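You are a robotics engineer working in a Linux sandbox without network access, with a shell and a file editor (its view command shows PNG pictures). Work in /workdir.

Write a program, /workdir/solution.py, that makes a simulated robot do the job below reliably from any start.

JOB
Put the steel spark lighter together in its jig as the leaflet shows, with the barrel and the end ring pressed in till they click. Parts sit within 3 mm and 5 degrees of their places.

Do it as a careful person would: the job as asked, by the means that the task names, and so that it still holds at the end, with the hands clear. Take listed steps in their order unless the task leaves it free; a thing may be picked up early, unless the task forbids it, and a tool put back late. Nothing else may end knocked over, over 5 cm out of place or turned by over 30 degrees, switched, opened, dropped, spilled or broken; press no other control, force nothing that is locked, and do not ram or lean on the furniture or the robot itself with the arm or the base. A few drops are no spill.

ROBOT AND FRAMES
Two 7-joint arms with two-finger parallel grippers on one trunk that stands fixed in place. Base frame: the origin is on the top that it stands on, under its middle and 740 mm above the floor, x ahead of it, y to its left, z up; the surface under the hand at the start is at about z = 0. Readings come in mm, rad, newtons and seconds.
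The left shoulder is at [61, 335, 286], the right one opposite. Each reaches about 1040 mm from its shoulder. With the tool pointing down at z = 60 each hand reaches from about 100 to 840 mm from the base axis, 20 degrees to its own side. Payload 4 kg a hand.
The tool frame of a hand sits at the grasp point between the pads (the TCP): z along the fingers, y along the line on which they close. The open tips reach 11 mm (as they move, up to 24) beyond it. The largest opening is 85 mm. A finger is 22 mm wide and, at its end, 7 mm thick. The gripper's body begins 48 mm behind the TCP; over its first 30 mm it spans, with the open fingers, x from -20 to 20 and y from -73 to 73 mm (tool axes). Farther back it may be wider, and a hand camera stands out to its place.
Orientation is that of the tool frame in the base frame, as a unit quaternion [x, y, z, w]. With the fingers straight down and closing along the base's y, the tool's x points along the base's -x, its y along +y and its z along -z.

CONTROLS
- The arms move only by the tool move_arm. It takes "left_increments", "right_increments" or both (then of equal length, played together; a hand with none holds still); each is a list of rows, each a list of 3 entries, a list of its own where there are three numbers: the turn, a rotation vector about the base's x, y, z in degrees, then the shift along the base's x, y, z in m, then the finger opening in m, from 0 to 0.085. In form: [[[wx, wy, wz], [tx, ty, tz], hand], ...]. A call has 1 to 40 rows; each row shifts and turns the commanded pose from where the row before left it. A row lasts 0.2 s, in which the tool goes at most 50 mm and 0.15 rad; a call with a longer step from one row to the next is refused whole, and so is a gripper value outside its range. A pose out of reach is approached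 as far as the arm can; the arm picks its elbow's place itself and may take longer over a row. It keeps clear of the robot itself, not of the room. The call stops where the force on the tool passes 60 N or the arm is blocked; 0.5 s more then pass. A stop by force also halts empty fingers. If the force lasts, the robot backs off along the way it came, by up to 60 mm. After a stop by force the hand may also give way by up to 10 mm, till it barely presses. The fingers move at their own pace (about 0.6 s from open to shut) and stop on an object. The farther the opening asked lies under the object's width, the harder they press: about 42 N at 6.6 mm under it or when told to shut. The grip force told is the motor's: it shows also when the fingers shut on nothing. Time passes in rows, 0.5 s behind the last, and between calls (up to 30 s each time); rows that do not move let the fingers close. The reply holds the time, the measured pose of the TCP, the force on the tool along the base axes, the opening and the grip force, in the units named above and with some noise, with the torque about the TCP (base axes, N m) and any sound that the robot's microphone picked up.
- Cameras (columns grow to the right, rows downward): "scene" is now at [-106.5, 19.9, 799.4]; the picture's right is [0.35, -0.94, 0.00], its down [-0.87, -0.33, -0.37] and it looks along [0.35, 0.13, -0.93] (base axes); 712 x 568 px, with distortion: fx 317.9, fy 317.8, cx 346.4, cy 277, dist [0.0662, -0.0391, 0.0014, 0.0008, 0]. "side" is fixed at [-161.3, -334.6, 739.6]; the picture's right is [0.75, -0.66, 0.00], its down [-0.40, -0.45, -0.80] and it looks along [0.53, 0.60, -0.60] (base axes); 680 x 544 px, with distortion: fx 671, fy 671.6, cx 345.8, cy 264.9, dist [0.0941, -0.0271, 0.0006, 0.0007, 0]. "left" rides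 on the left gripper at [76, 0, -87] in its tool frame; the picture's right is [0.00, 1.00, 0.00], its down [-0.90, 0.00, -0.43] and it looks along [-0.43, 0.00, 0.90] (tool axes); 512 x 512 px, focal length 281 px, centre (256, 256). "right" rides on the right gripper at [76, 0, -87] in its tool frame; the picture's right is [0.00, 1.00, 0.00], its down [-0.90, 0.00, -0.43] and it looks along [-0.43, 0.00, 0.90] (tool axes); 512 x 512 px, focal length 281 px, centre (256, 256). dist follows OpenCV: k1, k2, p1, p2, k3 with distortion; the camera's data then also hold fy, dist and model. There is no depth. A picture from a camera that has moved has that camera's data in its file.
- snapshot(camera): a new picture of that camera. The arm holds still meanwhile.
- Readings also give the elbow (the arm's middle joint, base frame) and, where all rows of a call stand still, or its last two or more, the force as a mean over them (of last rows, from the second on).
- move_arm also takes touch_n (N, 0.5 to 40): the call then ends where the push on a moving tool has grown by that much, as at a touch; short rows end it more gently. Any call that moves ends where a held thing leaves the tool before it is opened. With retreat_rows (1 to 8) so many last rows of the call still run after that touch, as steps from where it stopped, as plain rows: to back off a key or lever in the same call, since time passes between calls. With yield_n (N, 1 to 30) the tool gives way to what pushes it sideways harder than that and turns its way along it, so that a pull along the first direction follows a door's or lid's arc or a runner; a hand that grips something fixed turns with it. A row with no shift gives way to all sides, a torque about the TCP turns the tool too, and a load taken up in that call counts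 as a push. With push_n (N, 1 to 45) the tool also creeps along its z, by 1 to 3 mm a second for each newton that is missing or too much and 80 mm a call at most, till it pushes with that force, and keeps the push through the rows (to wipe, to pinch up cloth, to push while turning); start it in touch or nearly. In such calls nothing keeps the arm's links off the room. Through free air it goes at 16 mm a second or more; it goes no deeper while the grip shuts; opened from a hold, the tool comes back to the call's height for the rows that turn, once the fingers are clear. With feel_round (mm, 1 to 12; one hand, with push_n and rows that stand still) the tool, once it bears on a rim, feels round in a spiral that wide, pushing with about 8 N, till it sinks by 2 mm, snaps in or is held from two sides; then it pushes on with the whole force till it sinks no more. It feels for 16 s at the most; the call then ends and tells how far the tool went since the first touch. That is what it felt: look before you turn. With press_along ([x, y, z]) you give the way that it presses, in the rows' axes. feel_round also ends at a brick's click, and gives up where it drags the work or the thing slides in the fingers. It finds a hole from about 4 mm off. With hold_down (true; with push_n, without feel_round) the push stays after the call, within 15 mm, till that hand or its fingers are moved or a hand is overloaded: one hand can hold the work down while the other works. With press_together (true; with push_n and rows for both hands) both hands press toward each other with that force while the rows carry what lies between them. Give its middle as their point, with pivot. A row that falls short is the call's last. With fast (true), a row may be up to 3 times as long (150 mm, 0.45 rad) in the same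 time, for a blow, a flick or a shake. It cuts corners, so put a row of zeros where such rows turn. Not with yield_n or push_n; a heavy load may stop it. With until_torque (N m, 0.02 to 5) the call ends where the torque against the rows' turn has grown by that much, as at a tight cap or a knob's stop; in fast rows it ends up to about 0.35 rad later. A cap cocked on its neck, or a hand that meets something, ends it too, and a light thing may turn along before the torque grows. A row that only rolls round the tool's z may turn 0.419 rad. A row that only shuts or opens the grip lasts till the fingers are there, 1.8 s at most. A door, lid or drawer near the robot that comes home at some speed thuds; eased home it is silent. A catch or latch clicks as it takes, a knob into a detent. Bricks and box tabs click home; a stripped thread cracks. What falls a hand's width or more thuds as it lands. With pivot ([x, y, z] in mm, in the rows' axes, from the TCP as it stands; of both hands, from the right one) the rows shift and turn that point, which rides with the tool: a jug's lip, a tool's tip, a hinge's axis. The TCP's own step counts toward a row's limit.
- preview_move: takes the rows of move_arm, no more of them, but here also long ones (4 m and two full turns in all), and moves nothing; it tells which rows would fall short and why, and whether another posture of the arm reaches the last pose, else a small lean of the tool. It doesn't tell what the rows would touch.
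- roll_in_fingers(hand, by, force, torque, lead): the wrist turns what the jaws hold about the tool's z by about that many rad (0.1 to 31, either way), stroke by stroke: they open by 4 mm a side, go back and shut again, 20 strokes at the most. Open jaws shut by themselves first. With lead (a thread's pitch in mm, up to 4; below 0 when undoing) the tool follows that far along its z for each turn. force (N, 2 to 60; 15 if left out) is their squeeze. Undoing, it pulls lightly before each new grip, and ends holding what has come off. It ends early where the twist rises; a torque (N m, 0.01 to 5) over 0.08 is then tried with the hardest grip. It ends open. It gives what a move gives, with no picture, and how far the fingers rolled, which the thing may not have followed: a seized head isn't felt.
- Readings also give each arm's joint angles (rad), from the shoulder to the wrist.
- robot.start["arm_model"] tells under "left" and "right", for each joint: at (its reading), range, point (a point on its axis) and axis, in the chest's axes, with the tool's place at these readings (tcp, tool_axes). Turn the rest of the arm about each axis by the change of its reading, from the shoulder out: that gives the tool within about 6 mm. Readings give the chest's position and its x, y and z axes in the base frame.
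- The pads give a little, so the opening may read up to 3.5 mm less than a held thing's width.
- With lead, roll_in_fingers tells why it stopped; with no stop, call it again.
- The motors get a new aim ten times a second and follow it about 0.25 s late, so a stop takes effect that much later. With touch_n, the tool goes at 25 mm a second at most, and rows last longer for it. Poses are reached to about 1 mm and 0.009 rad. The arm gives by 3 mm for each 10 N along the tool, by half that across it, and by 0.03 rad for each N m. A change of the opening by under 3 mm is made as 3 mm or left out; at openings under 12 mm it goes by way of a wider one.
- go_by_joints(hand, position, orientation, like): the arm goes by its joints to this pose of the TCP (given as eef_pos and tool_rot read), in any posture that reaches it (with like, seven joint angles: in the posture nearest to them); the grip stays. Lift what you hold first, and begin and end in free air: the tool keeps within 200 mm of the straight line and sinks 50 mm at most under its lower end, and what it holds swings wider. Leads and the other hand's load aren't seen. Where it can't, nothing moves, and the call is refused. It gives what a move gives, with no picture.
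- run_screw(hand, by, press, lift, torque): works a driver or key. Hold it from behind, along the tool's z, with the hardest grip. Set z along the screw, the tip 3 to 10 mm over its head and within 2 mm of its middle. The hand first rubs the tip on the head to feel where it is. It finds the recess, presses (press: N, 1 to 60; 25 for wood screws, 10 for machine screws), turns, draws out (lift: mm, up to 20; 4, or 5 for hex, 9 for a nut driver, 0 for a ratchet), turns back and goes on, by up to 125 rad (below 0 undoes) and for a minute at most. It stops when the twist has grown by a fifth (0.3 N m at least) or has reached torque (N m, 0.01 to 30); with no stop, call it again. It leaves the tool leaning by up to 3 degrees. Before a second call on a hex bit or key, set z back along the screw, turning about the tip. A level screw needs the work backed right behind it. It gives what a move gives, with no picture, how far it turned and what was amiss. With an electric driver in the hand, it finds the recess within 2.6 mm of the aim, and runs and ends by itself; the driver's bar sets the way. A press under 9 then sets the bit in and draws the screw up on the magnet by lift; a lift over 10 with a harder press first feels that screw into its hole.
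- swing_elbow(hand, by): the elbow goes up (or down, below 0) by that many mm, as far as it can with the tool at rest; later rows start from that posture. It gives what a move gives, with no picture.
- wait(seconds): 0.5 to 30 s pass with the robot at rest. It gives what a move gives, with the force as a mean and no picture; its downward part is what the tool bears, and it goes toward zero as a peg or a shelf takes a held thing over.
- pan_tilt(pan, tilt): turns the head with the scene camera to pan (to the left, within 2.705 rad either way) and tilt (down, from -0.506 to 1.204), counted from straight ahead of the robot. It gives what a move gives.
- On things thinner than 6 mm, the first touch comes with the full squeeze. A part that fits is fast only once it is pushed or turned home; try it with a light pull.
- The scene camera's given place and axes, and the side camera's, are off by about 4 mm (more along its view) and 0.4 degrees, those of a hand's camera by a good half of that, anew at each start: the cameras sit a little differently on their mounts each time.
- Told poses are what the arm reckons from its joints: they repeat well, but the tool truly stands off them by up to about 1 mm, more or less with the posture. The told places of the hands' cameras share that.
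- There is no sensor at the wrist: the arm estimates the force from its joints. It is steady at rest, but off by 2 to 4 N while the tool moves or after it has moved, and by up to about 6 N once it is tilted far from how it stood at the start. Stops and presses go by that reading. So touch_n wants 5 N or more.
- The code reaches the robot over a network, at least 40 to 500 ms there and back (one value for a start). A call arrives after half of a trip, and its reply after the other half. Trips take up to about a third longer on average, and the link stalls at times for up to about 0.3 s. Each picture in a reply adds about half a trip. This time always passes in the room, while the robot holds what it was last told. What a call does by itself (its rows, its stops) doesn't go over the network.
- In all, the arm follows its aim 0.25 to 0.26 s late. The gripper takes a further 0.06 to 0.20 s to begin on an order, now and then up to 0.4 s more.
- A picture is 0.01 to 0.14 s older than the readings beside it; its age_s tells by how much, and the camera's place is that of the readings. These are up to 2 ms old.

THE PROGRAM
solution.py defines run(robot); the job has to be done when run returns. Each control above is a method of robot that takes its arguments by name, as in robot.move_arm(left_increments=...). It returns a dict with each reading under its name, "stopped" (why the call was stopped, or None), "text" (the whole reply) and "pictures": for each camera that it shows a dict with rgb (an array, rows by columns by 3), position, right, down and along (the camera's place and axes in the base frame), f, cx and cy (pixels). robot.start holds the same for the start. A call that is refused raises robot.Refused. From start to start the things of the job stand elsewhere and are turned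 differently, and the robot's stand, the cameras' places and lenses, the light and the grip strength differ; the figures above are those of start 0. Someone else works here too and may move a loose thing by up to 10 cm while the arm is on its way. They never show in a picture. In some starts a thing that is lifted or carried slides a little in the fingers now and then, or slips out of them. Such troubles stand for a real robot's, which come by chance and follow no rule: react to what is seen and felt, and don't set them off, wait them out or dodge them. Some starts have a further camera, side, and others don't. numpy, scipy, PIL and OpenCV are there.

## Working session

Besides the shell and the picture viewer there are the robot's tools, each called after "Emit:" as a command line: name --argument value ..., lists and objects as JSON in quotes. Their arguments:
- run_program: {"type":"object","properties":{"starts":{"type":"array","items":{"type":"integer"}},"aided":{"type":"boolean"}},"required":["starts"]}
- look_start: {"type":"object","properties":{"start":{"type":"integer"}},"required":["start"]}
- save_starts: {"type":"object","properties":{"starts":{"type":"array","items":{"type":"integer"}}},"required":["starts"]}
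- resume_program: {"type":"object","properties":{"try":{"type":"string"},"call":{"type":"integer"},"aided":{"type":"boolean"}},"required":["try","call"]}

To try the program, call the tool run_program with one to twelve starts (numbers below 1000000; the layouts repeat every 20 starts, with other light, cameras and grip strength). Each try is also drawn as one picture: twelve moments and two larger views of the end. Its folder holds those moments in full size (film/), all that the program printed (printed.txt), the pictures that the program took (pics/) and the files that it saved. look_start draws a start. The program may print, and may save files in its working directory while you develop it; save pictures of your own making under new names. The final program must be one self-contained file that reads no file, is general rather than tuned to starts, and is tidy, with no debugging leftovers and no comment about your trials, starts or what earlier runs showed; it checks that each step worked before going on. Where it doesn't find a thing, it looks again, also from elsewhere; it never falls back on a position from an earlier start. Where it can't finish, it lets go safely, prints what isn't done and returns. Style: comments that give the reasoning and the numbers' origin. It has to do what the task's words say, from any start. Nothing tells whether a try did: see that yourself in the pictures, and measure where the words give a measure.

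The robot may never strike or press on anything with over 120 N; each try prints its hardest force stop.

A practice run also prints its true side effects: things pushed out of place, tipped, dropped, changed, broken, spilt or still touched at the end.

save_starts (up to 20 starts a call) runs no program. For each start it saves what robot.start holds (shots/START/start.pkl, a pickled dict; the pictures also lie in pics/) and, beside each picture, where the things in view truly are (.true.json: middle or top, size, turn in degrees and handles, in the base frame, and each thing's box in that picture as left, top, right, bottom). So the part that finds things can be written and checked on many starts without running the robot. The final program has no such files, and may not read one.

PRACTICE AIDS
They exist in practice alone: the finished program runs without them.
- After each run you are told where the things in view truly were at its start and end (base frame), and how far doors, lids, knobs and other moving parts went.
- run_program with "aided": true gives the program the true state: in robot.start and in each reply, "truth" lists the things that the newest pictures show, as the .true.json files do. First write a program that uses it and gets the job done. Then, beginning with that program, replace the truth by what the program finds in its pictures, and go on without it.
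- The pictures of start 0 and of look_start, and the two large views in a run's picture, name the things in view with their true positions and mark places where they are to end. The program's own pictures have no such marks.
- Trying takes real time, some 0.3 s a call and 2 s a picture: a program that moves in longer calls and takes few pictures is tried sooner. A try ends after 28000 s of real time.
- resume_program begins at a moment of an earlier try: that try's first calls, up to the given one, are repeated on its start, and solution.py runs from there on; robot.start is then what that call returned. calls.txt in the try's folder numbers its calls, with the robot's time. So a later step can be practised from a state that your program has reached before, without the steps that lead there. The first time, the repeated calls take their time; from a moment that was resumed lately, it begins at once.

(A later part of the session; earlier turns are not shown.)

```bash
cd /workdir && cat src/40_arms.py
```

```text
# --------------------------------------------------------------------------
# Arms: reach, routes and moves
# --------------------------------------------------------------------------

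class Setback(Exception):
    """A step didn't work out; the message says what was seen or felt."""


class NoWay(Setback):
    """No free route was found, so nothing has moved."""


class Slip(Setback):
    """The held part has left the fingers."""


# Link lengths from the robot's arm model; a link is at most 50 mm in radius.
UPPER_ARM, FOREARM, WRIST, LINK_RADIUS = 421, 314, 309.5, 50
# The least gap (mm) kept from each thing: about twice the error of its place.
MARGINS = {"table": 1, "board": 1, "leaflet": 2.5, "wall": 5, "robot": 15, "hand": 15, "link": 15}
PART_MARGIN = 1.2
# Routes keep this much more, and stay above the tallest loose part (the plunger
# on the board, 64 mm), in case someone has put it elsewhere.
ROUTE_ROOM, ROUTE_FLOOR = 12, 75
# A route's ends are lifted by one of these, but not to where the arms can hardly
# reach, and its middle may bow out: upward, away from the robot or toward it.
LIFTS, CEILING = (0, 25, 50, 80, 120, 170, 230, 300), 440
BOWS = ((0, 0, 0), (0, 0, 70), (90, 0, 0), (-70, 0, 0), (90, 0, 70))


def cheapest(options):
    """The options whose first entry, their cost, is finite, in order."""
    return sorted((o for o in options if o[0] < np.inf), key=lambda o: o[0])


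def eased(A, B, spin, mm, bow=(0, 0, 0)):
    """Poses from A to B that start and end slowly, with steps of at most mm and 8 degrees.

    The tool's axis swings the short way while the tool spins about it by `spin`.
    The way's middle lies off the straight line by `bow`.
    """
    tilt = Rotation.from_matrix(swing(A[:3, 2], B[:3, 2])[:3, :3]).as_rotvec()
    line, arch = (B - A)[:3, 3], 4 * np.array(bow)
    length = max(np.linalg.norm(line + arch), np.linalg.norm(line - arch))
    rows = max(length / mm, np.hypot(np.degrees(np.linalg.norm(tilt)), spin) / 8)
    n = int(np.ceil(rows)) + 2
    speeds = np.r_[0.35, 0.7, np.ones(max(n - 3, 0)), 0.7, 0.35] if rows > 1 else np.ones(1)
    return [frame(Rotation.from_rotvec(s * tilt).as_matrix() @ A[:3, :3], A[:3, 3] + s * line + s * (1 - s) * arch)
            @ turn(Z, s * spin) for s in np.cumsum(speeds) / speeds.sum()]


def clearances(poses, points, obstacles, reach):
    """For each pose, what the points have left over the obstacles' margins, `reach` at the most."""
    points = np.vstack([apply(T, points) for T in poses])
    least = np.full(len(points), float(reach))
    for body in obstacles:
        margin = MARGINS.get(body.name, PART_MARGIN)
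        least = np.minimum(least, body.distance(points, reach + margin) - margin)
    return least.reshape(len(poses), -1).min(1)


class Arm:
    """One arm. `readings` and `world` (bodies by name) are shared with the other one."""

    def __init__(self, robot, side, readings, world):
        self.robot, self.side, self.readings, self.world = robot, side, readings, world
        self.sign = 1 if side == "left" else -1
        self.shoulder = np.array([60.0, 330 * self.sign, 286])
        # Out to the side, where the hand is clear of the board and of the other arm's work.
        self.home = shift(340, 530 * self.sign, 335) @ turn(Z, 180) @ DOWN
        self.other = None
        self.opening = 85          # the opening last asked for
        self.load = None           # the held part, in the tool frame
        self.width = 0             # its width between the pads
        self.mount = np.eye(4)     # from the camera's told pose to its true one
        self.tint = None           # the board's colour in its first picture
        self.aim = self.T          # the pose last asked for

    def read(self, what):
        return np.array(self.readings[f"{self.side}_{what}"], float)

    @property
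    def T(self):
        return frame(Rotation.from_quat(self.read("tool_rot")).as_matrix(), self.read("eef_pos"))

    @property
    def gap(self):
        return int(np.clip(np.round(self.read("finger_gap")), 0, 85))

    @property
    def held(self):
        """The held part in the base frame."""
        return self.load.at(self.T @ self.load.T)

    def holds(self):
        """Whether the gap is the part's width; the pads may give by 3.5 mm."""
        return -3.5 < self.read("finger_gap") - self.width < 2.5

    def posture(self, T):
        """Elbow, wrist and the last joint's roll (degrees) with the elbow held high."""
        wrist = apply(T, (0, 0, -WRIST))
        span, line = np.linalg.norm(wrist - self.shoulder), unit(wrist - self.shoulder)
        along = np.clip((span ** 2 + UPPER_ARM ** 2 - FOREARM ** 2) / (2 * span), -UPPER_ARM, UPPER_ARM)
        elbow = self.shoulder + along * line + np.sqrt(UPPER_ARM ** 2 - along ** 2) * unit(Z - line[2] * line)
        hinge = np.cross(wrist - elbow, T[:3, 2]) @ T[:3, :3]
        return elbow, wrist, float(np.degrees(np.arctan2(-hinge[0], -hinge[1])))

    def strain(self, T):
        """0 in an easy posture, rising to 1 a little short of the joints' ends."""
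        elbow, wrist, roll = self.posture(T)
        span, bend = np.linalg.norm(wrist - self.shoulder), angle(wrist - elbow, T[:3, 2])
        twist = angle(np.cross(elbow - self.shoulder, wrist - elbow), np.cross(wrist - elbow, T[:3, 2]))
        # The joints allow spans of 262 to 722 mm, a bend of 117 and a roll of 175
        # degrees; with the wrist nearly straight, its joints would whip round.
        return max(0, (span - 640) / 65, (330 - span) / 50, (bend - 98) / 12, (45 - bend) / 20,
                   (twist - 70) / 40, (abs(roll) - 125) / 38)

    def effort(self, *poses):
        """The cost of working at these poses; infinite if one of them is out of reach."""
        strain = max(self.strain(T) for T in poses)
        return np.inf if strain > 1 else 2 * strain ** 2 + abs(self.posture(poses[0])[2]) / 300

    def bodies(self, T=None):
        """The arm as an obstacle for the other one: as it stands, or at the pose T."""
        elbow, T, gap = (self.read("elbow"), self.T, self.gap) if T is None else (self.posture(T)[0], T, 85)
        joints = [self.shoulder, elbow, apply(T, (0, 0, -WRIST))]
        links = [Body("link", [rod(LINK_RADIUS, (-30, np.linalg.norm(b - a) + 30))], shift(a) @ swing(Z, b - a))
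                 for a, b in zip(joints, joints[1:])]
        return links + [hand_shape(gap).at(T)]

    def obstacles(self, without=None, other_at=None):
        return [b for b in self.world.values() if b.name != without] + self.other.bodies(other_at)

    def points(self, gap, load=None):
        return hand_points(gap) if load is None else np.vstack([hand_points(gap), load.skin(6)])

    def room(self, poses, gap, obstacles, load=None):
        """What the arm has left over the margins at the tightest of the poses."""
        joints = [self.posture(T)[:2] for T in poses]
        bones = np.vstack([np.vstack([np.linspace(self.shoulder, e, 9)[4:], np.linspace(e, w, 9)]) for e, w in joints])
        tall = [b for b in obstacles if b.name in MARGINS]
        least = clearances([np.eye(4)], bones, tall, LINK_RADIUS + ROUTE_ROOM)[0] - LINK_RADIUS
        return least if least < 0 else min(least, clearances(poses, self.points(gap, load), obstacles, ROUTE_ROOM).min())

    def note(self, reply):
        """Take in a reply. False if its call ended early."""
        self.readings.update(reply)
        self.readings["sounds"] += [line for line in reply["text"].splitlines() if line.startswith("heard")]
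        return not reply["stopped"] and "out of reach" not in reply["text"]

    def play(self, poses, rest=0, **options):
        """Run the poses as rows. False if the call ended early."""
        poses = [self.aim] + list(poses)
        poses += poses[-1:] * rest
        rows = [[np.degrees(turn_vector(A, B)).tolist(), ((B - A)[:3, 3] / 1000).tolist(), self.opening / 1000]
                for A, B in zip(poses, poses[1:])]
        whole = all(self.note(self.robot.move_arm(**{self.side + "_increments": rows[i:i + 40]}, **options))
                    for i in range(0, len(rows), 40))
        # Friction makes the tool hunt round its aim by about 0.4 mm and 0.2 degrees.
        # That is averaged out; a bigger miss means that the robot has changed the aim.
        miss = np.r_[(self.T - poses[-1])[:3, 3], turn_vector(poses[-1], self.T)]
        hunting = np.repeat([np.linalg.norm(miss[:3]) < 1.6, np.linalg.norm(miss[3:]) < 0.015], 3)
        self.aim = nudge(miss * np.where(hunting, 0.25, 1), poses[-1][:3, 3]) @ poses[-1]
        return whole

    def slide(self, goal, mm=15, **options):
        """Go straight to a pose nearby, in rows of that length."""
        left = inv(swing(self.aim[:3, 2], goal[:3, 2]) @ self.aim) @ goal
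        return self.play(eased(self.aim, goal, heading(left[:3, 0]), mm), **options)

    def rise(self, height, mm=15):
        return self.slide(shift(0, 0, height) @ self.aim, mm)

    def set_fingers(self, opening):
        self.opening = opening
        self.play([], rest=3)

    def settle(self, goal, point, within):
        """Come down the last 2 mm anew, a few times at most, till `point` (tool frame) is that near sideways."""
        for _ in range(3):
            if np.linalg.norm((apply(goal, point) - apply(self.T, point))[:2]) < within:
                break
            self.play([shift(0, 0, z) @ goal for z in (2, 2, 1.3, 0.6, 0)])

    def spin_to(self, goal):
        """The spin about the tool's axis that leads to the goal and keeps the last joint between its ends."""
        roll, joint = self.posture(self.aim)[2], self.sign * np.degrees(self.read("joint angles")[6])
        swung = frame((swing(self.aim[:3, 2], goal[:3, 2]) @ self.aim)[:3, :3], goal[:3, 3])
        return self.posture(goal)[2] - (joint + wrap(roll - joint) + wrap(self.posture(swung)[2] - roll))

    def route(self, goal):
        """Rows' poses for the shortest free way: straight up, across (bowed if need be) and straight down."""
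        spin, obstacles = self.spin_to(goal), self.obstacles()
        # Empty fingers change their gap on the way.
        gaps = {self.gap} if self.load else {self.gap, self.opening}
        local, mm = self.points(min(gaps), self.load), 25 if self.load else 45

        def spare(poses):
            if min(apply(T, local)[:, 2].min() for T in poses) < ROUTE_FLOOR or max(map(self.strain, poses)) > 1.3:
                return -np.inf
            return min(self.room(poses, gap, obstacles, self.load) for gap in gaps)

        def lifted(end):
            poses = [shift(0, 0, z) @ end for z in LIFTS if end[2, 3] + z < CEILING or not z]
            return [(T, room) for T in poses if (room := spare([T])) >= 0]

        last_gap = self.gap if self.load else self.opening
        goals = [(B, b) for B, b in lifted(goal) if self.room(eased(B, goal, 0, 12), last_gap, obstacles, self.load) >= 0]
        ways = [(A[2, 3] + B[2, 3] + 4 * np.linalg.norm(bow), A, B, bow, min(a, b))
                for A, a in lifted(self.aim) for B, b in goals for bow in BOWS]
        best, rows = -1, None
        for _, A, B, bow, most in cheapest(ways):
            # A longer way has to gain a millimetre.
            if most >= best + 1 and (room := spare(eased(A, B, spin, 15, bow))) >= best + 1:
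                best, rows = min(room, most), eased(self.aim, A, 0, mm) + eased(A, B, spin, mm, bow) + eased(B, goal, 0, mm)
        if not rows:
            raise NoWay(f"the {self.side} hand has no free way")
        return rows

    def travel(self, goal):
        """Go to a pose by a free route, and raise the elbow again, which sags outward in spins."""
        for _ in range(2):
            arrived = self.play(self.route(goal))
            if self.readings["stopped"]:
                raise Setback(f"on its way the arm was {self.readings['stopped']}")
            sag = self.posture(self.T)[0][2] - self.read("elbow")[2]
            if sag > 25:
                self.note(self.robot.swing_elbow(hand=self.side, by=float(sag)))
            if arrived and np.linalg.norm((self.T - goal)[:3, 3]) < 8:
                return
        raise Setback(f"the {self.side} hand fell short of its aim")

    def park(self):
        if np.linalg.norm((self.T - self.home)[:3, 3]) > 10:
            self.travel(self.home)

    def look(self):
        self.note(self.robot.snapshot(camera=self.side))
        fingers = Body("hand", hand_shape(self.gap).solids[:9], self.T)
        view = View(self.readings["pictures"][self.side], self.mount, [fingers] + self.other.bodies(), self.tint)
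        self.tint = self.tint or view.tint
        return view


def stance(target, distance, azimuth, elevation, pitch=0, aside=0):
    """The tool pose whose camera sees the target from that way, with the tool pitched toward it."""
    T = turn(Z, azimuth + 180) @ DOWN @ turn(Y, -pitch)
    eye = target + apply(turn(Z, azimuth) @ turn(Y, -elevation), (distance, aside, 0))
    return shift(eye) @ T @ shift(-LENS)
```

```bash
cd /workdir && cat src/50_grasp.py
```

```text
# --------------------------------------------------------------------------
# Choosing viewpoints, grasps and places to put a part
# --------------------------------------------------------------------------

# Where the pads may bear: the ends of the line of contact (across, up), the width
# there, how much of the line they should cover, and the ways in which they may close.
Handle = collections.namedtuple("Handle", "start end width cover spins")
ROUND = range(0, 360, 15)
HANDLES = {
    # The grip is taken by its hub, between the wings, or else by the wing tips.
    "grip": [Handle((0, 23.7), (0, 0), 24, 11.5, (0, 180, 15, 195, -15, 165)), Handle((-5, 15), (5, 15), 64, 8, (90, 270, 80, 100, 260, 280))],
    "barrel": [Handle((0, 142), (0, 80), 19, 16.5, ROUND)],
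    "electrode": [Handle((0, 86), (0, 76), 14, 5.5, ROUND)],
    "crystal": [Handle((0, 18), (0, 0), 14, 8.5, ROUND)],
    "slug": [Handle((0, 14), (0, 0), 14, 6.5, ROUND)],
    "plunger": [Handle((0, 50), (0, 15), 11, 12.5, ROUND)],
    "ring": [Handle((0, 12), (0, 0), 25, 8.5, ROUND)],
}
# The tool's angles to the part's axis that are tried.
PITCHES = [sign * p for p in (10, 20, 35, 45, 55, 65, 80, 90, 100, 110, 135) for sign in (1, -1)] + [0]
# Farther from upright than this, the hand's body comes too near the table; over the jig it may lie level.
MOST_LEAN, LEVEL = 56, 95
# The fingers come down this much wider than the part; the narrower way is for tight spots.
SLACKS = (16, 9)
# A part waits this far above its hole, or the fingertips above a part, while pictures are taken.
HOVER = 20

Grasp = collections.namedtuple("Grasp", "cost arm T load width opening")


def in_sight(eye, point, bodies, spare):
    """Whether the line of sight passes all the bodies with that much to spare."""
    line = spaced(point + unit(eye - point) * 2 * spare, eye, 3)
    return all(b.distance(line, spare).min() >= spare for b in bodies)


def easiest(arm, poses, gap, obstacles):
    """Of these poses, the free one that takes the least effort and the least turning."""
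    for _, T in cheapest((arm.effort(T) + np.linalg.norm(turn_vector(arm.T, T)), T) for T in poses):
        if arm.room([T], gap, obstacles) >= 0:
            return T
    raise Setback(f"the {arm.side} hand can't get over the jig")


def close_views(arms, body):
    """An arm and two poses, 90 mm apart for depth, from which it sees the part from near by."""
    aim = body.middle if body.tilt > 10 else body.top - min(20, body.high[2] / 2) * Z
    options = []
    for arm, azimuth, distance, pitch in itertools.product(arms, range(0, 360, 20), (190, 240, 300), (0, 20, -20)):
        poses = [stance(aim, distance, azimuth, 62 - pitch / 2, pitch, aside) for aside in (-45, 45)]
        options.append((arm.effort(*poses) + distance / 80 + abs(pitch) / 40, arm, poses))
    for _, arm, poses in cheapest(options):
        screens = [b for b in arm.world.values() if b.name not in (body.name, "table", "board")]
        if (all(in_sight(apply(T, LENS), aim, screens, 6) for T in poses)
                and arm.room(poses, 85, arm.obstacles(other_at=arm.other.home)) >= ROUTE_ROOM - 1):
            return arm, poses
    raise Setback(f"no hand can get a close look at the {body.name}")


def side_views(watcher, aim, worker_poses):
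    """Poses, the best first, from which the idle hand sees the other one's work from the side."""
    worker = watcher.other
    hands = [hand_shape(worker.gap).at(T) for T in worker_poses]
    obstacles = watcher.obstacles() + hands
    screens = hands + [b for b in watcher.world.values() if np.linalg.norm((b.middle - aim)[:2]) > 15]
    # Seen along the line on which the pads close, a finger hides a short part;
    # but only from there does it show how a long one has swung between them.
    long = worker.load and worker.load.high[2] > 50
    options = []
    for azimuth, distance, (elevation, pitch) in itertools.product(
            range(0, 360, 15), (210, 250, 290), ((15, 45), (20, 35), (25, 25), (35, 15))):
        T = stance(aim, distance, azimuth, elevation, pitch)
        along = abs(unit(apply(T, LENS) - aim) @ worker_poses[0][:3, 1])
        options.append((watcher.effort(T) + distance / 80 + elevation / 30 + (4 * max(0, 0.8 - along) ** 2 if long else along ** 2), T))
    for _, T in cheapest(options):
        if in_sight(apply(T, LENS), aim, screens, 2) and watcher.room([T], 85, obstacles) >= ROUTE_ROOM - 1:
            yield T


@functools.lru_cache(None)
def placements(handle, pitch):
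    """(cost, part's pose in the tool frame) for the ways to lay the handle between the pads."""
    start, end = (np.array([x, 0, z]) for x, z in (handle.start, handle.end))
    tip, result = fingertip(handle.width), []
    for x in np.arange(-15, 16, 3):
        most = 3
        for depth in np.arange(-7.5, 21):
            held = shift(x, 0, tip - depth) @ inv(DOWN @ turn(Y, pitch)) @ shift(-start)
            line = apply(held, spaced(start, end, 0.5))
            # The last few millimetres of a pad, at its end or its sides, hold less and less.
            hold = ramp(tip - line[:, 2], 0, 4) * ramp(np.abs(line[:, 0]), 11, 8.5)
            contact = min(hold.sum() / 2, handle.cover)
            # Going deeper is worth it only while the pads get more of the part.
            if contact > most + 0.2:
                most = contact
                result.append((3 * (1 - contact / handle.cover) + abs(hold @ line[:, 0] / hold.sum()) / 10, held))
    return cheapest(result)


def free_spots(world, name):
    """The five places on the board that suit best for setting the part down."""
    board, size = world["board"], np.linalg.norm(SHAPES[name].high - SHAPES[name].low) / 2
    spots = apply(board.T, list(itertools.product((-70, -35, 0, 35), range(-200, 201, 50), [11])))
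    things = [b for b in world.values() if b.name not in (name, "table", "board")] + [Body("board", board.solids[1:], board.T)]
    room = np.min([b.distance(spots + 5 * Z, size + 45) for b in things], 0)
    # Both arms work at ease round (330, 0).
    order = np.argsort(np.linalg.norm((spots - (330, 0, 0)) * (1, 0.4, 0), axis=1) / 8 - room)
    return [spots[i] for i in order[:5] if room[i] > size + 5]


def ways_to_rest(name):
    """Whether the part is laid down or stood up, the better way first. The long ones would topple."""
    return [True] if name in RACKED else [False, True]


def rests(load, spots, lying):
    """Poses of the held part on those spots: standing, or lying across the robot's front."""
    pads = unit(load.T[1, :3] * (1, 1, 0))
    for spot, tilt, spin in itertools.product(spots, (90, -90) if lying else (0,), range(0, 360, 30)):
        body = load.at(turn(Z, spin) @ turn(pads, tilt))
        if abs(body.axis[0]) < 0.6:
            yield shift(spot - (*body.middle[:2], body.corners[:, 2].min())) @ body.T


def put_poses(arm, load, seats, lift):
    """(cost, tool pose) for the seats that the arm reaches, also from `lift` mm above, the best first."""
    poses = [seat @ inv(load.T) for seat in seats]
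    return cheapest((arm.effort(T, shift(0, 0, lift) @ T) + angle(T[:3, 2], -Z) / 45, T)
                    for T in poses if angle(T[:3, 2], -Z) < (LEVEL if T[2, 3] > 90 else MOST_LEAN))


def put_pose(arm, load, width, seats, lift):
    """The best of those at which the arm is clear of all else; the fingertips' last 5 mm are checked apart."""
    obstacles = arm.obstacles(load.name, arm.other.home)
    for cost, T in put_poses(arm, load, seats, lift):
        if arm.room([shift(0, 0, z) @ T for z in (5, lift)], min(width + SLACKS[0], 85), obstacles) >= 0:
            return cost, T
    return np.inf, None


def hover_height(body, T, opening):
    """How far above T the fingertips are well over the part."""
    return HOVER + max(0, body.corners[:, 2].max() - apply(T, finger_points(opening))[:, 2].min())


def choose_grasp(arms, body, handles, seats, lift, tried=(), puts=None):
    """The cheapest grasp with which an arm can both take the part and put it on one of `seats(load)`.

    The first of the arms is preferred, and so is a grasp unlike those `tried`
    before. None if there is no such grasp. `puts` keeps what was worked out about
    the seats from one call to the next.
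    """
    poses = [body.T]
    if body.name in REVERSIBLE:
        poses.append(body.T @ about((0, 0, body.high[2] / 2), turn(X, 180)))
    options = []
    for P, handle, pitch in itertools.product(poses, handles, PITCHES):
        # A round part's x is counted from its steepest way up, so that the pads can close level.
        zero = heading(P[2, :3]) if handle.spins is ROUND and body.tilt > 4 else 0
        for spin in handle.spins:
            T = P @ turn(Z, zero + spin) @ inv(placements(handle, pitch)[0][1])
            lean, skew = angle(T[:3, 2], -Z), abs(angle(T[:3, 1], Z) - 90)
            if lean < MOST_LEAN and skew < 22:
                cost = (lean + abs(pitch) + 2 * skew) / 30 + handles.index(handle) + abs(np.sin(np.radians(2 * spin))) * (
                    handle.spins is not ROUND)
                for i, arm in enumerate(arms):
                    repeats = sum(g.arm is arm and np.linalg.norm(turn_vector(g.T, T)) < 0.6 for g in tried)
                    total = cost + arm.effort(T, shift(0, 0, 40) @ T) + 0.3 * i + 0.4 * repeats
                    options.append((total, arm, P @ turn(Z, zero + spin), handle, pitch))
    best, puts = Grasp(np.inf, *[None] * 5), {} if puts is None else puts
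    for cost, arm, P, handle, pitch in cheapest(options):
        if cost >= best.cost:
            break
        obstacles = arm.obstacles(body.name, arm.other.home)
        spun = inv(P) @ body.T if handle.spins is not ROUND else np.eye(4)
        key = (arm.side, handle, pitch, round(heading(spun[:3, 0])))
        if key not in puts:
            puts[key] = deliverable(arm, body, handle, pitch, spun, seats, lift)
        if not puts[key]:
            continue
        for slack in SLACKS:
            opening = min(handle.width + slack, 85)
            tools = [P @ inv(held) for _, held in puts[key]]
            spare = np.minimum(*(clearances(tools, finger_points(gap), obstacles, 3) for gap in (handle.width, opening)))
            totals = [cost + extra + (3 - s) / 5 + (SLACKS[0] - slack) / 15 if s >= 0 else np.inf
                      for (extra, _), s in zip(puts[key], spare)]
            i = int(np.argmin(totals))
            if totals[i] < best.cost:
                way = [shift(0, 0, z) @ tools[i] for z in np.linspace(0, hover_height(body, tools[i], opening), 5)]
                if arm.room(way, opening, obstacles + [body]) >= 0:
                    best = Grasp(totals[i], arm, tools[i], body.at(puts[key][i][1] @ spun), handle.width, opening)
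    return best if best.arm else None


def deliverable(arm, body, handle, pitch, spun, seats, lift):
    """Those placements, with their cost, that let the arm bring the part to one of the seats."""
    options = placements(handle, pitch)
    load = body.at(options[0][1] @ spun)
    reachable = put_poses(arm, load, seats(load), lift)
    if not reachable:
        return []
    # How near the fingertips come to the seat is the same from all sides.
    seat = reachable[0][1] @ options[0][1]
    near = [b for b in arm.world.values() if b.name in ("table", "board", "jig", *HANDLES) and b.name != body.name
            and (b.name in MARGINS or np.linalg.norm((b.foot - seat[:3, 3])[:2]) < 10)]
    spare = clearances([seat @ inv(held) for _, held in options], finger_points(handle.width), near, 1)
    options = [o for o, s in zip(options, spare) if s >= 0.2]
    if not options:
        return []
    load = body.at(options[0][1] @ spun)
    cost = put_pose(arm, load, handle.width, seats(load), lift)[0]
    return [(extra + cost, held) for extra, held in options if cost < np.inf]
```

```bash
cd /workdir && cat src/60_job.py
```

```text
# --------------------------------------------------------------------------
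# The job
# --------------------------------------------------------------------------

# The leaflet's steps in their order. Heights are those of the part's foot over
# the foot of `base`, and follow from the parts' sizes:
#   seat     where it ends
#   mouth    where it would first meet what is already in the jig
#   gates    (thing, height) wherever it enters a close fit
#   let_go   where the fingers can open, and `lowest` where they open at the latest
Step = collections.namedtuple("Step", "base seat mouth gates let_go lowest")
STEPS = {
    "grip": Step("jig", 86, 92, [("jig", 92)], 87, 86),
    "barrel": Step("grip", -72, 24, [("grip", 5)], -67, -72),
    "electrode": Step("barrel", 4, 142, [("barrel", 66)], 64, 56),
    "crystal": Step("barrel", 90, 142, [("barrel", 142)], 137, 131),
    "slug": Step("barrel", 108, 142, [("barrel", 142)], 138, 134),
    "plunger": Step("barrel", 124, 142, [("barrel", 142)], 127, 124.5),
    "ring": Step("barrel", 134, 177, [("plunger", 168), ("barrel", 142)], 137, 134),
}
# How far (degrees) each can lean in its seat.
PLAY = {"jig": 0.1, "grip": 0.4, "barrel": 0.3, "plunger": 1.5, "ring": 2}
# These vanish in the barrel. Seen from above, the bore's share of yellow tells which one lies
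# on top: 0.07 for the electrode's brass core, 0.8 for the crystal, none for the slug.
HIDDEN = {"electrode": (0.015, 0.2), "crystal": (0.2, 1), "slug": (0, 0.015)}
# These are pressed home with the fingertips, at this gap: the ring's leaves the plunger free.
PRESSED = {"barrel": 0, "ring": 14}
# Survey points over the board (x, and y to the hand's own side); each new try takes the next.
SURVEYS = [(85, 150), (30, 260), (100, 50)]
# A part that is where the fit has it shows 0.45 to 0.7 of its edges.
SUPPORTED = 0.3


class Job:
    def __init__(self, robot):
        self.robot, self.readings = robot, dict(robot.start, sounds=[])
        self.world = {name: SHAPES[name].at(np.eye(4)) for name in ("table", "robot")}
        self.arms = left, right = [Arm(robot, side, self.readings, self.world) for side in ("left", "right")]
        left.other, right.other = right, left
        self.placed = []         # the parts that are in the jig
        self.worker = left       # the arm that put the last one in
        self.taken = None        # the last part taken, as it lay
        self.tried = []          # the grasps used in the present step

    # ---- Looking round

    def prepare(self):
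        """Find the board, the leaflet and the jig, and learn how the hand cameras truly sit."""
        for arm in self.arms:
            # At the height of its home a hand clears the leaflet, the tallest thing on the table.
            arm.rise(max(0, arm.home[2, 3] - arm.T[2, 3]), 30)
        for arm in self.arms:
            arm.park()
        self.world["board"] = self.glimpse_board()
        for attempt in range(len(SURVEYS)):
            views = self.overview(attempt)
            if self.find_furniture(views) and all(map(self.calibrate, self.arms, views)):
                for arm, view in zip(self.arms, views):
                    view.T = view.told @ arm.mount
                self.find_furniture(views, calibrated=True)
                return
        raise Setback("the board, the leaflet and the jig weren't all found")

    def glimpse_board(self):
        board = find_board([View(self.robot.start["pictures"]["scene"])])
        for pan in (0, 0.4, -0.4):
            if board is None:
                self.robot.pan_tilt(pan=pan, tilt=1.15)
                board = find_board([View(self.robot.snapshot(camera="scene")["pictures"]["scene"])])
        if board is None:
            raise Setback("the board wasn't found")
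        return board

    def overview(self, attempt):
        """One picture from each hand, 430 mm up, which together show the board and all round it."""
        x, y = SURVEYS[attempt % len(SURVEYS)]
        views = []
        for arm in self.arms:
            T = stance(self.world["board"].foot + (x, y * arm.sign, 0), 430, 0, 90)
            if arm.sign * (T - arm.other.T)[1, 3] < 280:
                arm.other.park()
            arm.opening = 0 if arm.load else 85
            arm.travel(T)
            views.append(arm.look())
        return views

    def find_furniture(self, views, calibrated=False):
        world = self.world
        board = find_board(views) or world["board"]
        leaflet = find_leaflet(views, board)
        if leaflet is None:
            return False
        flat = looseness((5, 5, 0.1), (0.01, 0.01, 1))
        camera = looseness(0.5, 0.1) if calibrated else looseness((2, 2, 3), 0.3)
        fit(views, [(board, flat), (leaflet, flat)], [([view], camera) for view in views], width=8)
        world.update(board=board, leaflet=leaflet, wall=SHAPES["wall"].at(leaflet.T))
        world.update({name: SHAPES[name].at(board.T @ shift(place)) for name, place in RACKED.items()})
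        return calibrated or self.find(views, "jig")

    def calibrate(self, arm, overview):
        """Fit the camera's mount to pictures of the jig from three sides, where its errors show differently."""
        arm.other.park()
        jig, views = self.upright("jig"), [overview]
        overview.T = overview.told @ arm.mount
        for side in (-1, 0, 1):
            arm.travel(stance(jig.foot + 50 * Z, 250, heading(jig.foot - arm.shoulder) + 110 * side, 68, aside=33 * side))
            views.append(arm.look())
        fit(views, [(jig, looseness((5, 5, 0.1), 0.05))], [(views, looseness((2, 2, 3), 0.3))], width=8)
        if min(Trace(view, jig, [], 2).support() for view in views) < SUPPORTED:
            return False
        arm.mount, self.world["jig"] = inv(overview.told) @ overview.T, jig
        return True

    def loose(self):
        held = [arm.load.name for arm in self.arms if arm.load]
        return [name for name in STEPS if name not in self.placed + held]

    def find(self, views, name):
        """Bring the thing up to date: where it was, else anywhere. It is forgotten if it isn't seen."""
        old = self.world.pop(name, None)
        score, body = track(views, old, self.world) if old else (0, None)
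        if score < (FOUND if name in RACKED else LIKELY):
            score, body = max((score, body), search(views, name, self.world), key=lambda found: found[0])
        if score > FOUND:
            self.world[name] = body
        return score > FOUND

    def survey(self, needed=()):
        """Find the jig and the loose parts; look from elsewhere while a needed one is missing."""
        # Big things first: each one that is found explains its own patch of colour.
        names = ["jig"] + sorted(self.loose(), key=lambda name: -np.ptp(SHAPES[name].corners, axis=0).max())
        jig = self.world["jig"]
        for attempt in range(len(SURVEYS)):
            views = self.overview(attempt)
            names = [name for name in names if not self.find(views, name)]
            if not set(names) & {"jig", *needed}:
                break
        moved = (self.world.setdefault("jig", jig).foot - jig.foot) * (1, 1, 0)
        for name in set(self.placed) - set(HIDDEN):
            self.world[name].T = shift(moved) @ self.world[name].T

    def inspect(self, name):
        """Measure the part from near by. Returns the arm that looked, or None if the part isn't found."""
        for attempt in range(3):
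            if name in self.world:
                old = self.world[name]
                arm, poses = close_views(self.arms, old)
                arm.other.park()
                arm.opening, views = 85, []
                for T in poses:
                    arm.travel(T)
                    views.append(arm.look())
                score, body = track(views, old, self.world)
                if score < (FOUND if name in RACKED else SURE):
                    score, body = max((score, body), search(views, name, self.world, old.middle), key=lambda found: found[0])
                if score > FOUND:
                    self.world[name] = body
                    if attempt or self.neighbours_stayed(views, body):
                        return arm
            self.survey([name])
        self.world.pop(name, None)
        return None

    def neighbours_stayed(self, views, body):
        """Check those parts that are near enough to have been put in the fingers' way."""
        for name in set(self.loose()) & set(self.world) - {body.name}:
            old = self.world[name]
            screens = [b for b in self.world.values() if b.name not in (name, "board", "table")]
            clear = [view for view in views if view.sees(old.corners, screens + view.screens).all()]
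            if clear and np.linalg.norm((old.middle - body.middle)[:2]) < 170:
                if track(clear, old, self.world)[0] < FOUND - 0.2:
                    return False
        return True

    # ---- Places in the jig

    def level(self, name):
        """The height from which the part's step is counted."""
        return self.world[STEPS[name].base].foot[2]

    def height(self, body):
        return body.foot[2] - self.level(body.name)

    def upright(self, name):
        """The jig or a part in it, righted and at its proper height."""
        body = self.world[name]
        T = about(body.middle, swing(body.axis, Z)) @ body.T
        T[2, 3] = ground(self.world, body.foot, name) if name == "jig" else self.level(name) + STEPS[name].seat
        return body.at(T)

    def opening(self, thing):
        """Where the thing takes the next part: at its top, but the grip at the hole in its floor."""
        return self.world[thing].foot if thing == "grip" else self.world[thing].top

    def seat(self, name, height, spin=0):
        """The part's pose at that height over its place; the grip's wings lie along the board."""
        x, y, _ = self.opening(STEPS[name].base)
        return shift(x, y, self.level(name) + height) @ turn(Z, heading(self.world["board"].T[:3, 1]) + spin)

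    def seats(self, name):
        return [self.seat(name, STEPS[name].let_go, spin) for spin in ((0, 180) if name == "grip" else ROUND)]

    def wing_error(self, grip):
        return wrap(heading(grip.T[:3, 0]) - heading(self.world["board"].T[:3, 1]), 180)

    # ---- Taking a part

    def fetch(self, name):
        """Take the part with a grasp that can put it in; where there is none, first set it down better."""
        step, handles = STEPS[name], HANDLES[name]
        for _ in range(4):
            arm = self.inspect(name)
            if not arm:
                raise Setback(f"the {name} wasn't found")
            arms, body = [arm, arm.other], self.world[name]
            grasp = choose_grasp(arms, body, handles, lambda load: self.seats(name), step.mouth + HOVER - step.let_go, self.tried)
            if grasp:
                self.pick(grasp)
                return grasp.arm
            spots = free_spots(self.world, name)
            for lying in ways_to_rest(name):
                # The grip comes to lie flat only when it is held by its wings.
                grasp = choose_grasp(arms, body, handles[-1:] if lying else handles, lambda load: rests(load, spots, lying), 40, self.tried)
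                if grasp:
                    self.pick(grasp)
                    self.set_down(grasp.arm, [lying])
                    break
            else:
                break
        raise Setback(f"no grasp reaches the {name}")

    def pick(self, grasp):
        arm, body = grasp.arm, self.world[grasp.load.name]
        self.tried.append(grasp)
        arm.other.park()
        arm.opening = grasp.opening
        height = hover_height(body, grasp.T, grasp.opening)
        arm.travel(shift(0, 0, height) @ grasp.T)
        # One more look: the part may have been moved, and this arm has errors of its own.
        score, seen = track([arm.look()], body, self.world, looseness((2, 2, 0.3), (0.5, 0.5, 3)))
        if score < FOUND - 0.1 or np.linalg.norm(seen.middle - body.middle) > 5:
            raise Setback(f"the {body.name} is no longer where it was")
        goal = shift((seen.middle - body.middle) * (1, 1, 0)) @ grasp.T
        arm.slide(shift(0, 0, height - HOVER + 4) @ goal, 8)
        if not arm.slide(goal, 3, touch_n=7) and arm.T[2, 3] > goal[2, 3] + 2:
            raise Setback(f"the fingers met something over the {body.name}")
        arm.set_fingers(0)
        arm.width = grasp.width
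        if not arm.holds():
            raise Setback(f"the fingers didn't close on the {body.name}")
        # The pads have centred the part; along them it is where the hand happened to stop.
        arm.load = body.at(shift((inv(arm.T) @ goal)[:3, 3] * (1, 0, 1)) @ grasp.load.T)
        self.taken = self.world.pop(body.name)
        # The rack's holes are 45 mm deep.
        arm.rise(60 if body.name in RACKED else 20, 6)
        self.check_hold(arm)

    def check_hold(self, arm):
        if not arm.holds():
            raise Slip(f"the {arm.load.name} slipped out of the fingers")

    def set_down(self, arm, ways):
        load = arm.load
        spots = free_spots(self.world, load.name)
        for lying in ways:
            T = put_pose(arm, load, arm.width, rests(load, spots, lying), 40)[1]
            if T is not None:
                arm.other.park()
                arm.travel(shift(0, 0, 25) @ T)
                self.check_hold(arm)
                if arm.slide(shift(0, 0, 10) @ T, 3, touch_n=6):
                    arm.slide(shift(0, 0, -1) @ T, 1.2, touch_n=5)
                self.world[load.name] = self.let_go(arm)
                return
        raise Setback(f"there is no place to set the {load.name} down")

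    def let_go(self, arm):
        """Open the fingers and lift them off the part, which is returned as it was let go."""
        body, arm.load = arm.held, None
        arm.set_fingers(arm.width + 12)
        arm.rise(hover_height(body, arm.T, arm.opening) + 10, 8)
        return body

    # ---- Putting a part in

    def watch(self, arm, aim, poses):
        """Bring the other hand to where it sees this one at those poses from the side."""
        arm.other.opening = 85
        for T in itertools.islice(side_views(arm.other, aim, poses), 8):
            with contextlib.suppress(NoWay):
                return arm.other.travel(T)
        raise Setback("the other hand can't get a view of the jig")

    def sight(self, arm, fresh=None, first=False):
        """Fit what is in the jig and in the hand to a picture from each hand. Returns their supports by name.

        A part and its hole show in the same pictures, so the cameras' and the arms'
        errors drop out of the offset between them. `fresh` names a part whose height
        is in question; `first` says that the held one may have shifted since it was seen.
        """
        views = [arm.look(), arm.other.look()]
        cameras = [(views[:1], looseness(0.7, 0.15)), (views[1:], looseness(1.5, 0.3))]
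        known, sought = [], []
        for name in ["jig"] + [name for name in self.placed if name not in (*HIDDEN, fresh)]:
            self.world[name] = self.upright(name)
            known.append((self.world[name], looseness((1, 1, 0.1 if name == "jig" else 0.6), (PLAY[name], PLAY[name], 3))))
        if fresh:
            sought.append((self.world[fresh], looseness((0.8, 0.8, 3), (PLAY[fresh], PLAY[fresh], 3))))
        if arm.load:
            # The pads leave a part free to slide along them and to swing about their line.
            spreads = ((3, 0.8, 3), (0.7, 2, 4)) if first else ((0.8, 0.6, 1.5), (0.2, 0.3, 1))
            sought.append((arm.held, looseness(*spreads, arm.T)))
        bodies = [body for body, _ in known + sought]
        fixed = [body for body in self.world.values() if body not in bodies]
        fit(views, known, cameras, fixed + bodies[len(known):], width=6)
        supports = fit(views, known + sought, cameras, fixed, width=7 if first else 4 if fresh else 3)
        if arm.load:
            arm.load = arm.load.at(inv(arm.T) @ bodies[-1].T)
        return {body.name: support for body, support in zip(bodies, supports)}

    def aligned(self, arm, thing, height):
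        """The tool pose that holds the part upright at that height, in line with the thing's opening."""
        held = arm.held
        righted = swing(held.axis, Z)
        if held.name == "grip":
            righted = turn(Z, -self.wing_error(held.at(righted @ held.T))) @ righted
        return shift(*self.opening(thing)[:2], self.level(held.name) + height) @ righted @ shift(-held.foot) @ arm.T

    def carry_over(self, arm):
        """Bring the held part over the jig, and the other hand beside it."""
        name = arm.load.name
        step = STEPS[name]
        lift = step.mouth + HOVER - step.let_go
        T = put_pose(arm, arm.load, arm.width, self.seats(name), lift)[1]
        if T is None:
            raise Setback(f"the {name} can't be put in as it is held")
        arm.other.park()
        arm.travel(shift(0, 0, lift) @ T)
        self.watch(arm, self.world[step.base].top, [T, arm.T])

    def insert(self, arm):
        """Lower the held part into its place, by sight and by touch."""
        name = arm.load.name
        step = STEPS[name]
        for _ in range(3):
            self.check_hold(arm)
            supports = self.sight(arm, first=True)
            self.check_hold(arm)
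            if min(supports[name], supports[step.base]) < SUPPORTED:
                raise Setback(f"the {name} or the {step.base} doesn't show where it should")
            arm.slide(self.aligned(arm, step.gates[0][0], step.mouth + 8), 5, touch_n=6)
            if all(any(self.pass_gate(arm, *gate) for _ in range(2)) for gate in step.gates):
                return
            arm.rise(step.mouth + HOVER - self.height(arm.held), 6)
        raise Setback(f"the {name} didn't go in")

    def pass_gate(self, arm, thing, gate):
        """Line the part up just over a close fit and lower it through. False if it doesn't get in."""
        name = arm.load.name
        step = STEPS[name]
        for _ in range(3):
            if abs(self.height(arm.held) - gate - 7) > 2.5:
                arm.slide(self.aligned(arm, thing, gate + 7), 4, touch_n=7)
            self.check_hold(arm)
            self.sight(arm)
            here = self.aligned(arm, thing, gate + 7)
            if np.linalg.norm((here - arm.T)[:2, 3]) < 1.5:
                break
            arm.slide(here, 2, touch_n=7)
        near = self.aligned(arm, thing, gate + 1.5)
        arm.slide(near, 2, touch_n=6)
        arm.settle(near, apply(inv(near), self.opening(thing)), 0.45)
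        if (thing, gate) != step.gates[-1]:
            arm.slide(self.aligned(arm, thing, gate - 7), 1.2, touch_n=6)
            return self.height(arm.held) < gate - 4
        # As deep as the fingertips allow, so that the part has little way to fall.
        poses = [self.aligned(arm, thing, height) for height in np.arange(step.let_go, step.lowest - 0.1, -0.5)]
        free = np.cumprod(clearances(poses, hand_points(arm.width), self.world.values(), 1) >= 0)
        goal, through = poses[max(0, free.sum() - 1)], self.aligned(arm, thing, gate - 4)
        # Rows of 1.2 mm keep a touch under 10 N, less than makes a part slide in the fingers.
        legs = [(through, 1.2), (shift(0, 0, 6) @ goal, 3)] if through[2, 3] > goal[2, 3] + 10 else []
        all(arm.slide(T, mm, touch_n=6) for T, mm in legs + [(goal, 1.2)])
        self.check_hold(arm)
        if self.height(arm.held) > min(step.let_go + 2, gate - 1.2):
            return False
        # A short part can tip over the rim without any force to speak of.
        return name not in HIDDEN or (self.sight(arm)[name] > SUPPORTED
                                      and np.linalg.norm((arm.held.top - self.opening(thing))[:2]) < 2.5)

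    def put_in(self, name):
        """One step of the leaflet, up to the check that the part is where it should be."""
        arm = self.worker = next((arm for arm in self.arms if arm.load), None) or self.fetch(name)
        self.readings["sounds"].clear()
        self.carry_over(arm)
        try:
            self.insert(arm)
            height = self.height(arm.held)
        except Slip:
            # What slips out over its hole may well fall into its place.
            height = STEPS[name].seat
        self.let_go(arm)
        if name in HIDDEN:
            # A part that is nowhere round the jig is in the barrel, even if the light doesn't show it there.
            arrived = self.shows_in_barrel(arm, name) or not self.inspect(name)
        else:
            self.world[name] = SHAPES[name].at(self.seat(name, height))
            arrived = self.sits(arm, name, 4.5 if name in PRESSED else 2.5)
        if not arrived:
            raise Setback(f"the {name} didn't end in its place")
        self.placed.append(name)

    def sits(self, arm, name, within):
        """Whether the pictures show the part that near (mm) to its height, and within 3 degrees."""
        support, body = self.sight(arm, fresh=name)[name], self.world[name]
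        return (support > SUPPORTED and abs(self.height(body) - STEPS[name].seat) < within
                and body.tilt < 3.5 and (name != "grip" or abs(self.wing_error(body)) < 2.5))

    def shows_in_barrel(self, arm, name):
        """Look straight down the bore, from as near as the fingertips allow."""
        arm.other.park()
        arm.opening, barrel = 85, self.world["barrel"]
        arm.travel(easiest(arm, [stance(barrel.top, 135, azimuth, 90) for azimuth in ROUND], 85, arm.obstacles()))
        view = arm.look()
        bore = view.cover([Body("bore", [rod(7, (-1, 0))], shift(barrel.top))])
        return HIDDEN[name][0] <= cv2.mean(view.colours["yellow"], bore)[0] <= HIDDEN[name][1]

    # ---- Pressing a part home

    def press_home(self, name):
        """Press with the fingertips till the part clicks: with 45 N, the most that such a fit takes."""
        arm, gap = self.worker, PRESSED[name]
        # The fingertips wait over the plunger, where that stands out of the ring.
        rise = self.world["plunger" if name == "ring" else name].top[2] - self.world[name].top[2] + 8
        obstacles = [b for b in arm.obstacles(name, arm.other.home) if b.name != "plunger"]
        T = easiest(arm, [shift(self.world[name].top + fingertip(gap) * Z) @ turn(Z, spin) @ DOWN for spin in ROUND], gap, obstacles)
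        waiting = shift(0, 0, rise + HOVER) @ T
        if np.linalg.norm(turn_vector(arm.T, T)) > 0.15 or np.linalg.norm((arm.T - waiting)[:3, 3]) > 40:
            arm.other.park()
            arm.opening = 36
            arm.travel(waiting)
            self.watch(arm, self.world[name].top, [T, waiting])
            if not self.sits(arm, name, 4.5):
                raise Setback(f"the {name} doesn't show in its place")
        T[:3, 3] = self.world[name].top + fingertip(gap) * Z
        arm.opening = gap
        arm.slide(shift(0, 0, rise) @ T, 6, rest=2)
        arm.slide(shift(0, 0, 4) @ T, 3, touch_n=6)
        if arm.T[2, 3] < T[2, 3] + 6:
            arm.slide(shift(0, 0, -6) @ T, 1.2, touch_n=6)
            arm.play([], rest=12, push_n=45)
            if not self.heard_click():
                # The force may read 4 N high; 4 mm more add 7 N, which keeps under the arm's stop at 60 N.
                arm.rise(-4, 1)
        # After a push the aim lies up to 30 mm deep.
        arm.rise(30, 6)
        arm.opening = 36
        arm.slide(shift(0, 0, rise + HOVER) @ T, 8)
        if not (self.sits(arm, name, 2.5) and self.heard_click()):
            raise Setback(f"the {name} hasn't clicked home")

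    def heard_click(self):
        return any("snap" in sound or "click" in sound for sound in self.readings["sounds"])

    # ---- The whole job

    def get_clear(self):
        """Lift both hands out of the work, and let go of what is pinched but not held."""
        for arm in self.arms:
            if arm.load and not arm.holds():
                # Its old place is the first at which it will be sought.
                arm.load, self.world[self.taken.name] = None, self.taken
            if arm.opening == 0 and not arm.load:
                arm.set_fingers(min(arm.gap + 12, 85))
        for arm in self.arms:
            # The longest part needs the hand at 300 mm to be clear of the jig; far out the arm can't get as high.
            lifts = [z for z in range(0, int(300 - arm.T[2, 3]), 10) if arm.strain(shift(0, 0, z) @ arm.T) < 1.1]
            arm.rise(max(lifts, default=0), 12)

    def unload(self):
        for arm in self.arms:
            if arm.load:
                self.set_down(arm, ways_to_rest(arm.load.name))

    def persist(self, action, name):
        """Try a step up to eight times, each from a fresh survey. A hold that has failed twice is given up."""
        self.tried = []
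        for attempt in range(8):
            try:
                if attempt:
                    self.get_clear()
                    self.survey()
                if attempt % 2 == 0:
                    self.unload()
                return action(name)
            except (Setback, self.robot.Refused) as setback:
                print(f"Setback with the {name}: {setback}.")
        raise Setback(f"the {name} couldn't be put in its place")

    def work(self):
        self.prepare()
        self.survey(self.loose())
        for name in STEPS:
            self.persist(self.put_in, name)
            if name in PRESSED:
                self.persist(self.press_home, name)
        # The plunger rests on the hidden parts, so its height vouches for them.
        amiss = [name for name in STEPS if name not in HIDDEN and not self.sits(self.worker, name, 3)]
        if amiss:
            raise Setback(f"the last pictures don't show the {' and the '.join(amiss)} in place")

    def finish(self):
        """Put down what is still held, and take the hands away."""
        for action in [self.get_clear, self.unload] + [arm.park for arm in self.arms]:
            try:
                action()
            except (Setback, self.robot.Refused) as setback:
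                print(f"While clearing away: {setback}.")


def run(robot):
    job = Job(robot)
    try:
        job.work()
        print("The lighter is put together, and the barrel and the ring have clicked.")
    except (Setback, robot.Refused) as setback:
        print(f"Not done: {setback}. Not in the jig: {', '.join(n for n in STEPS if n not in job.placed) or 'nothing'}.")
    job.finish()
```

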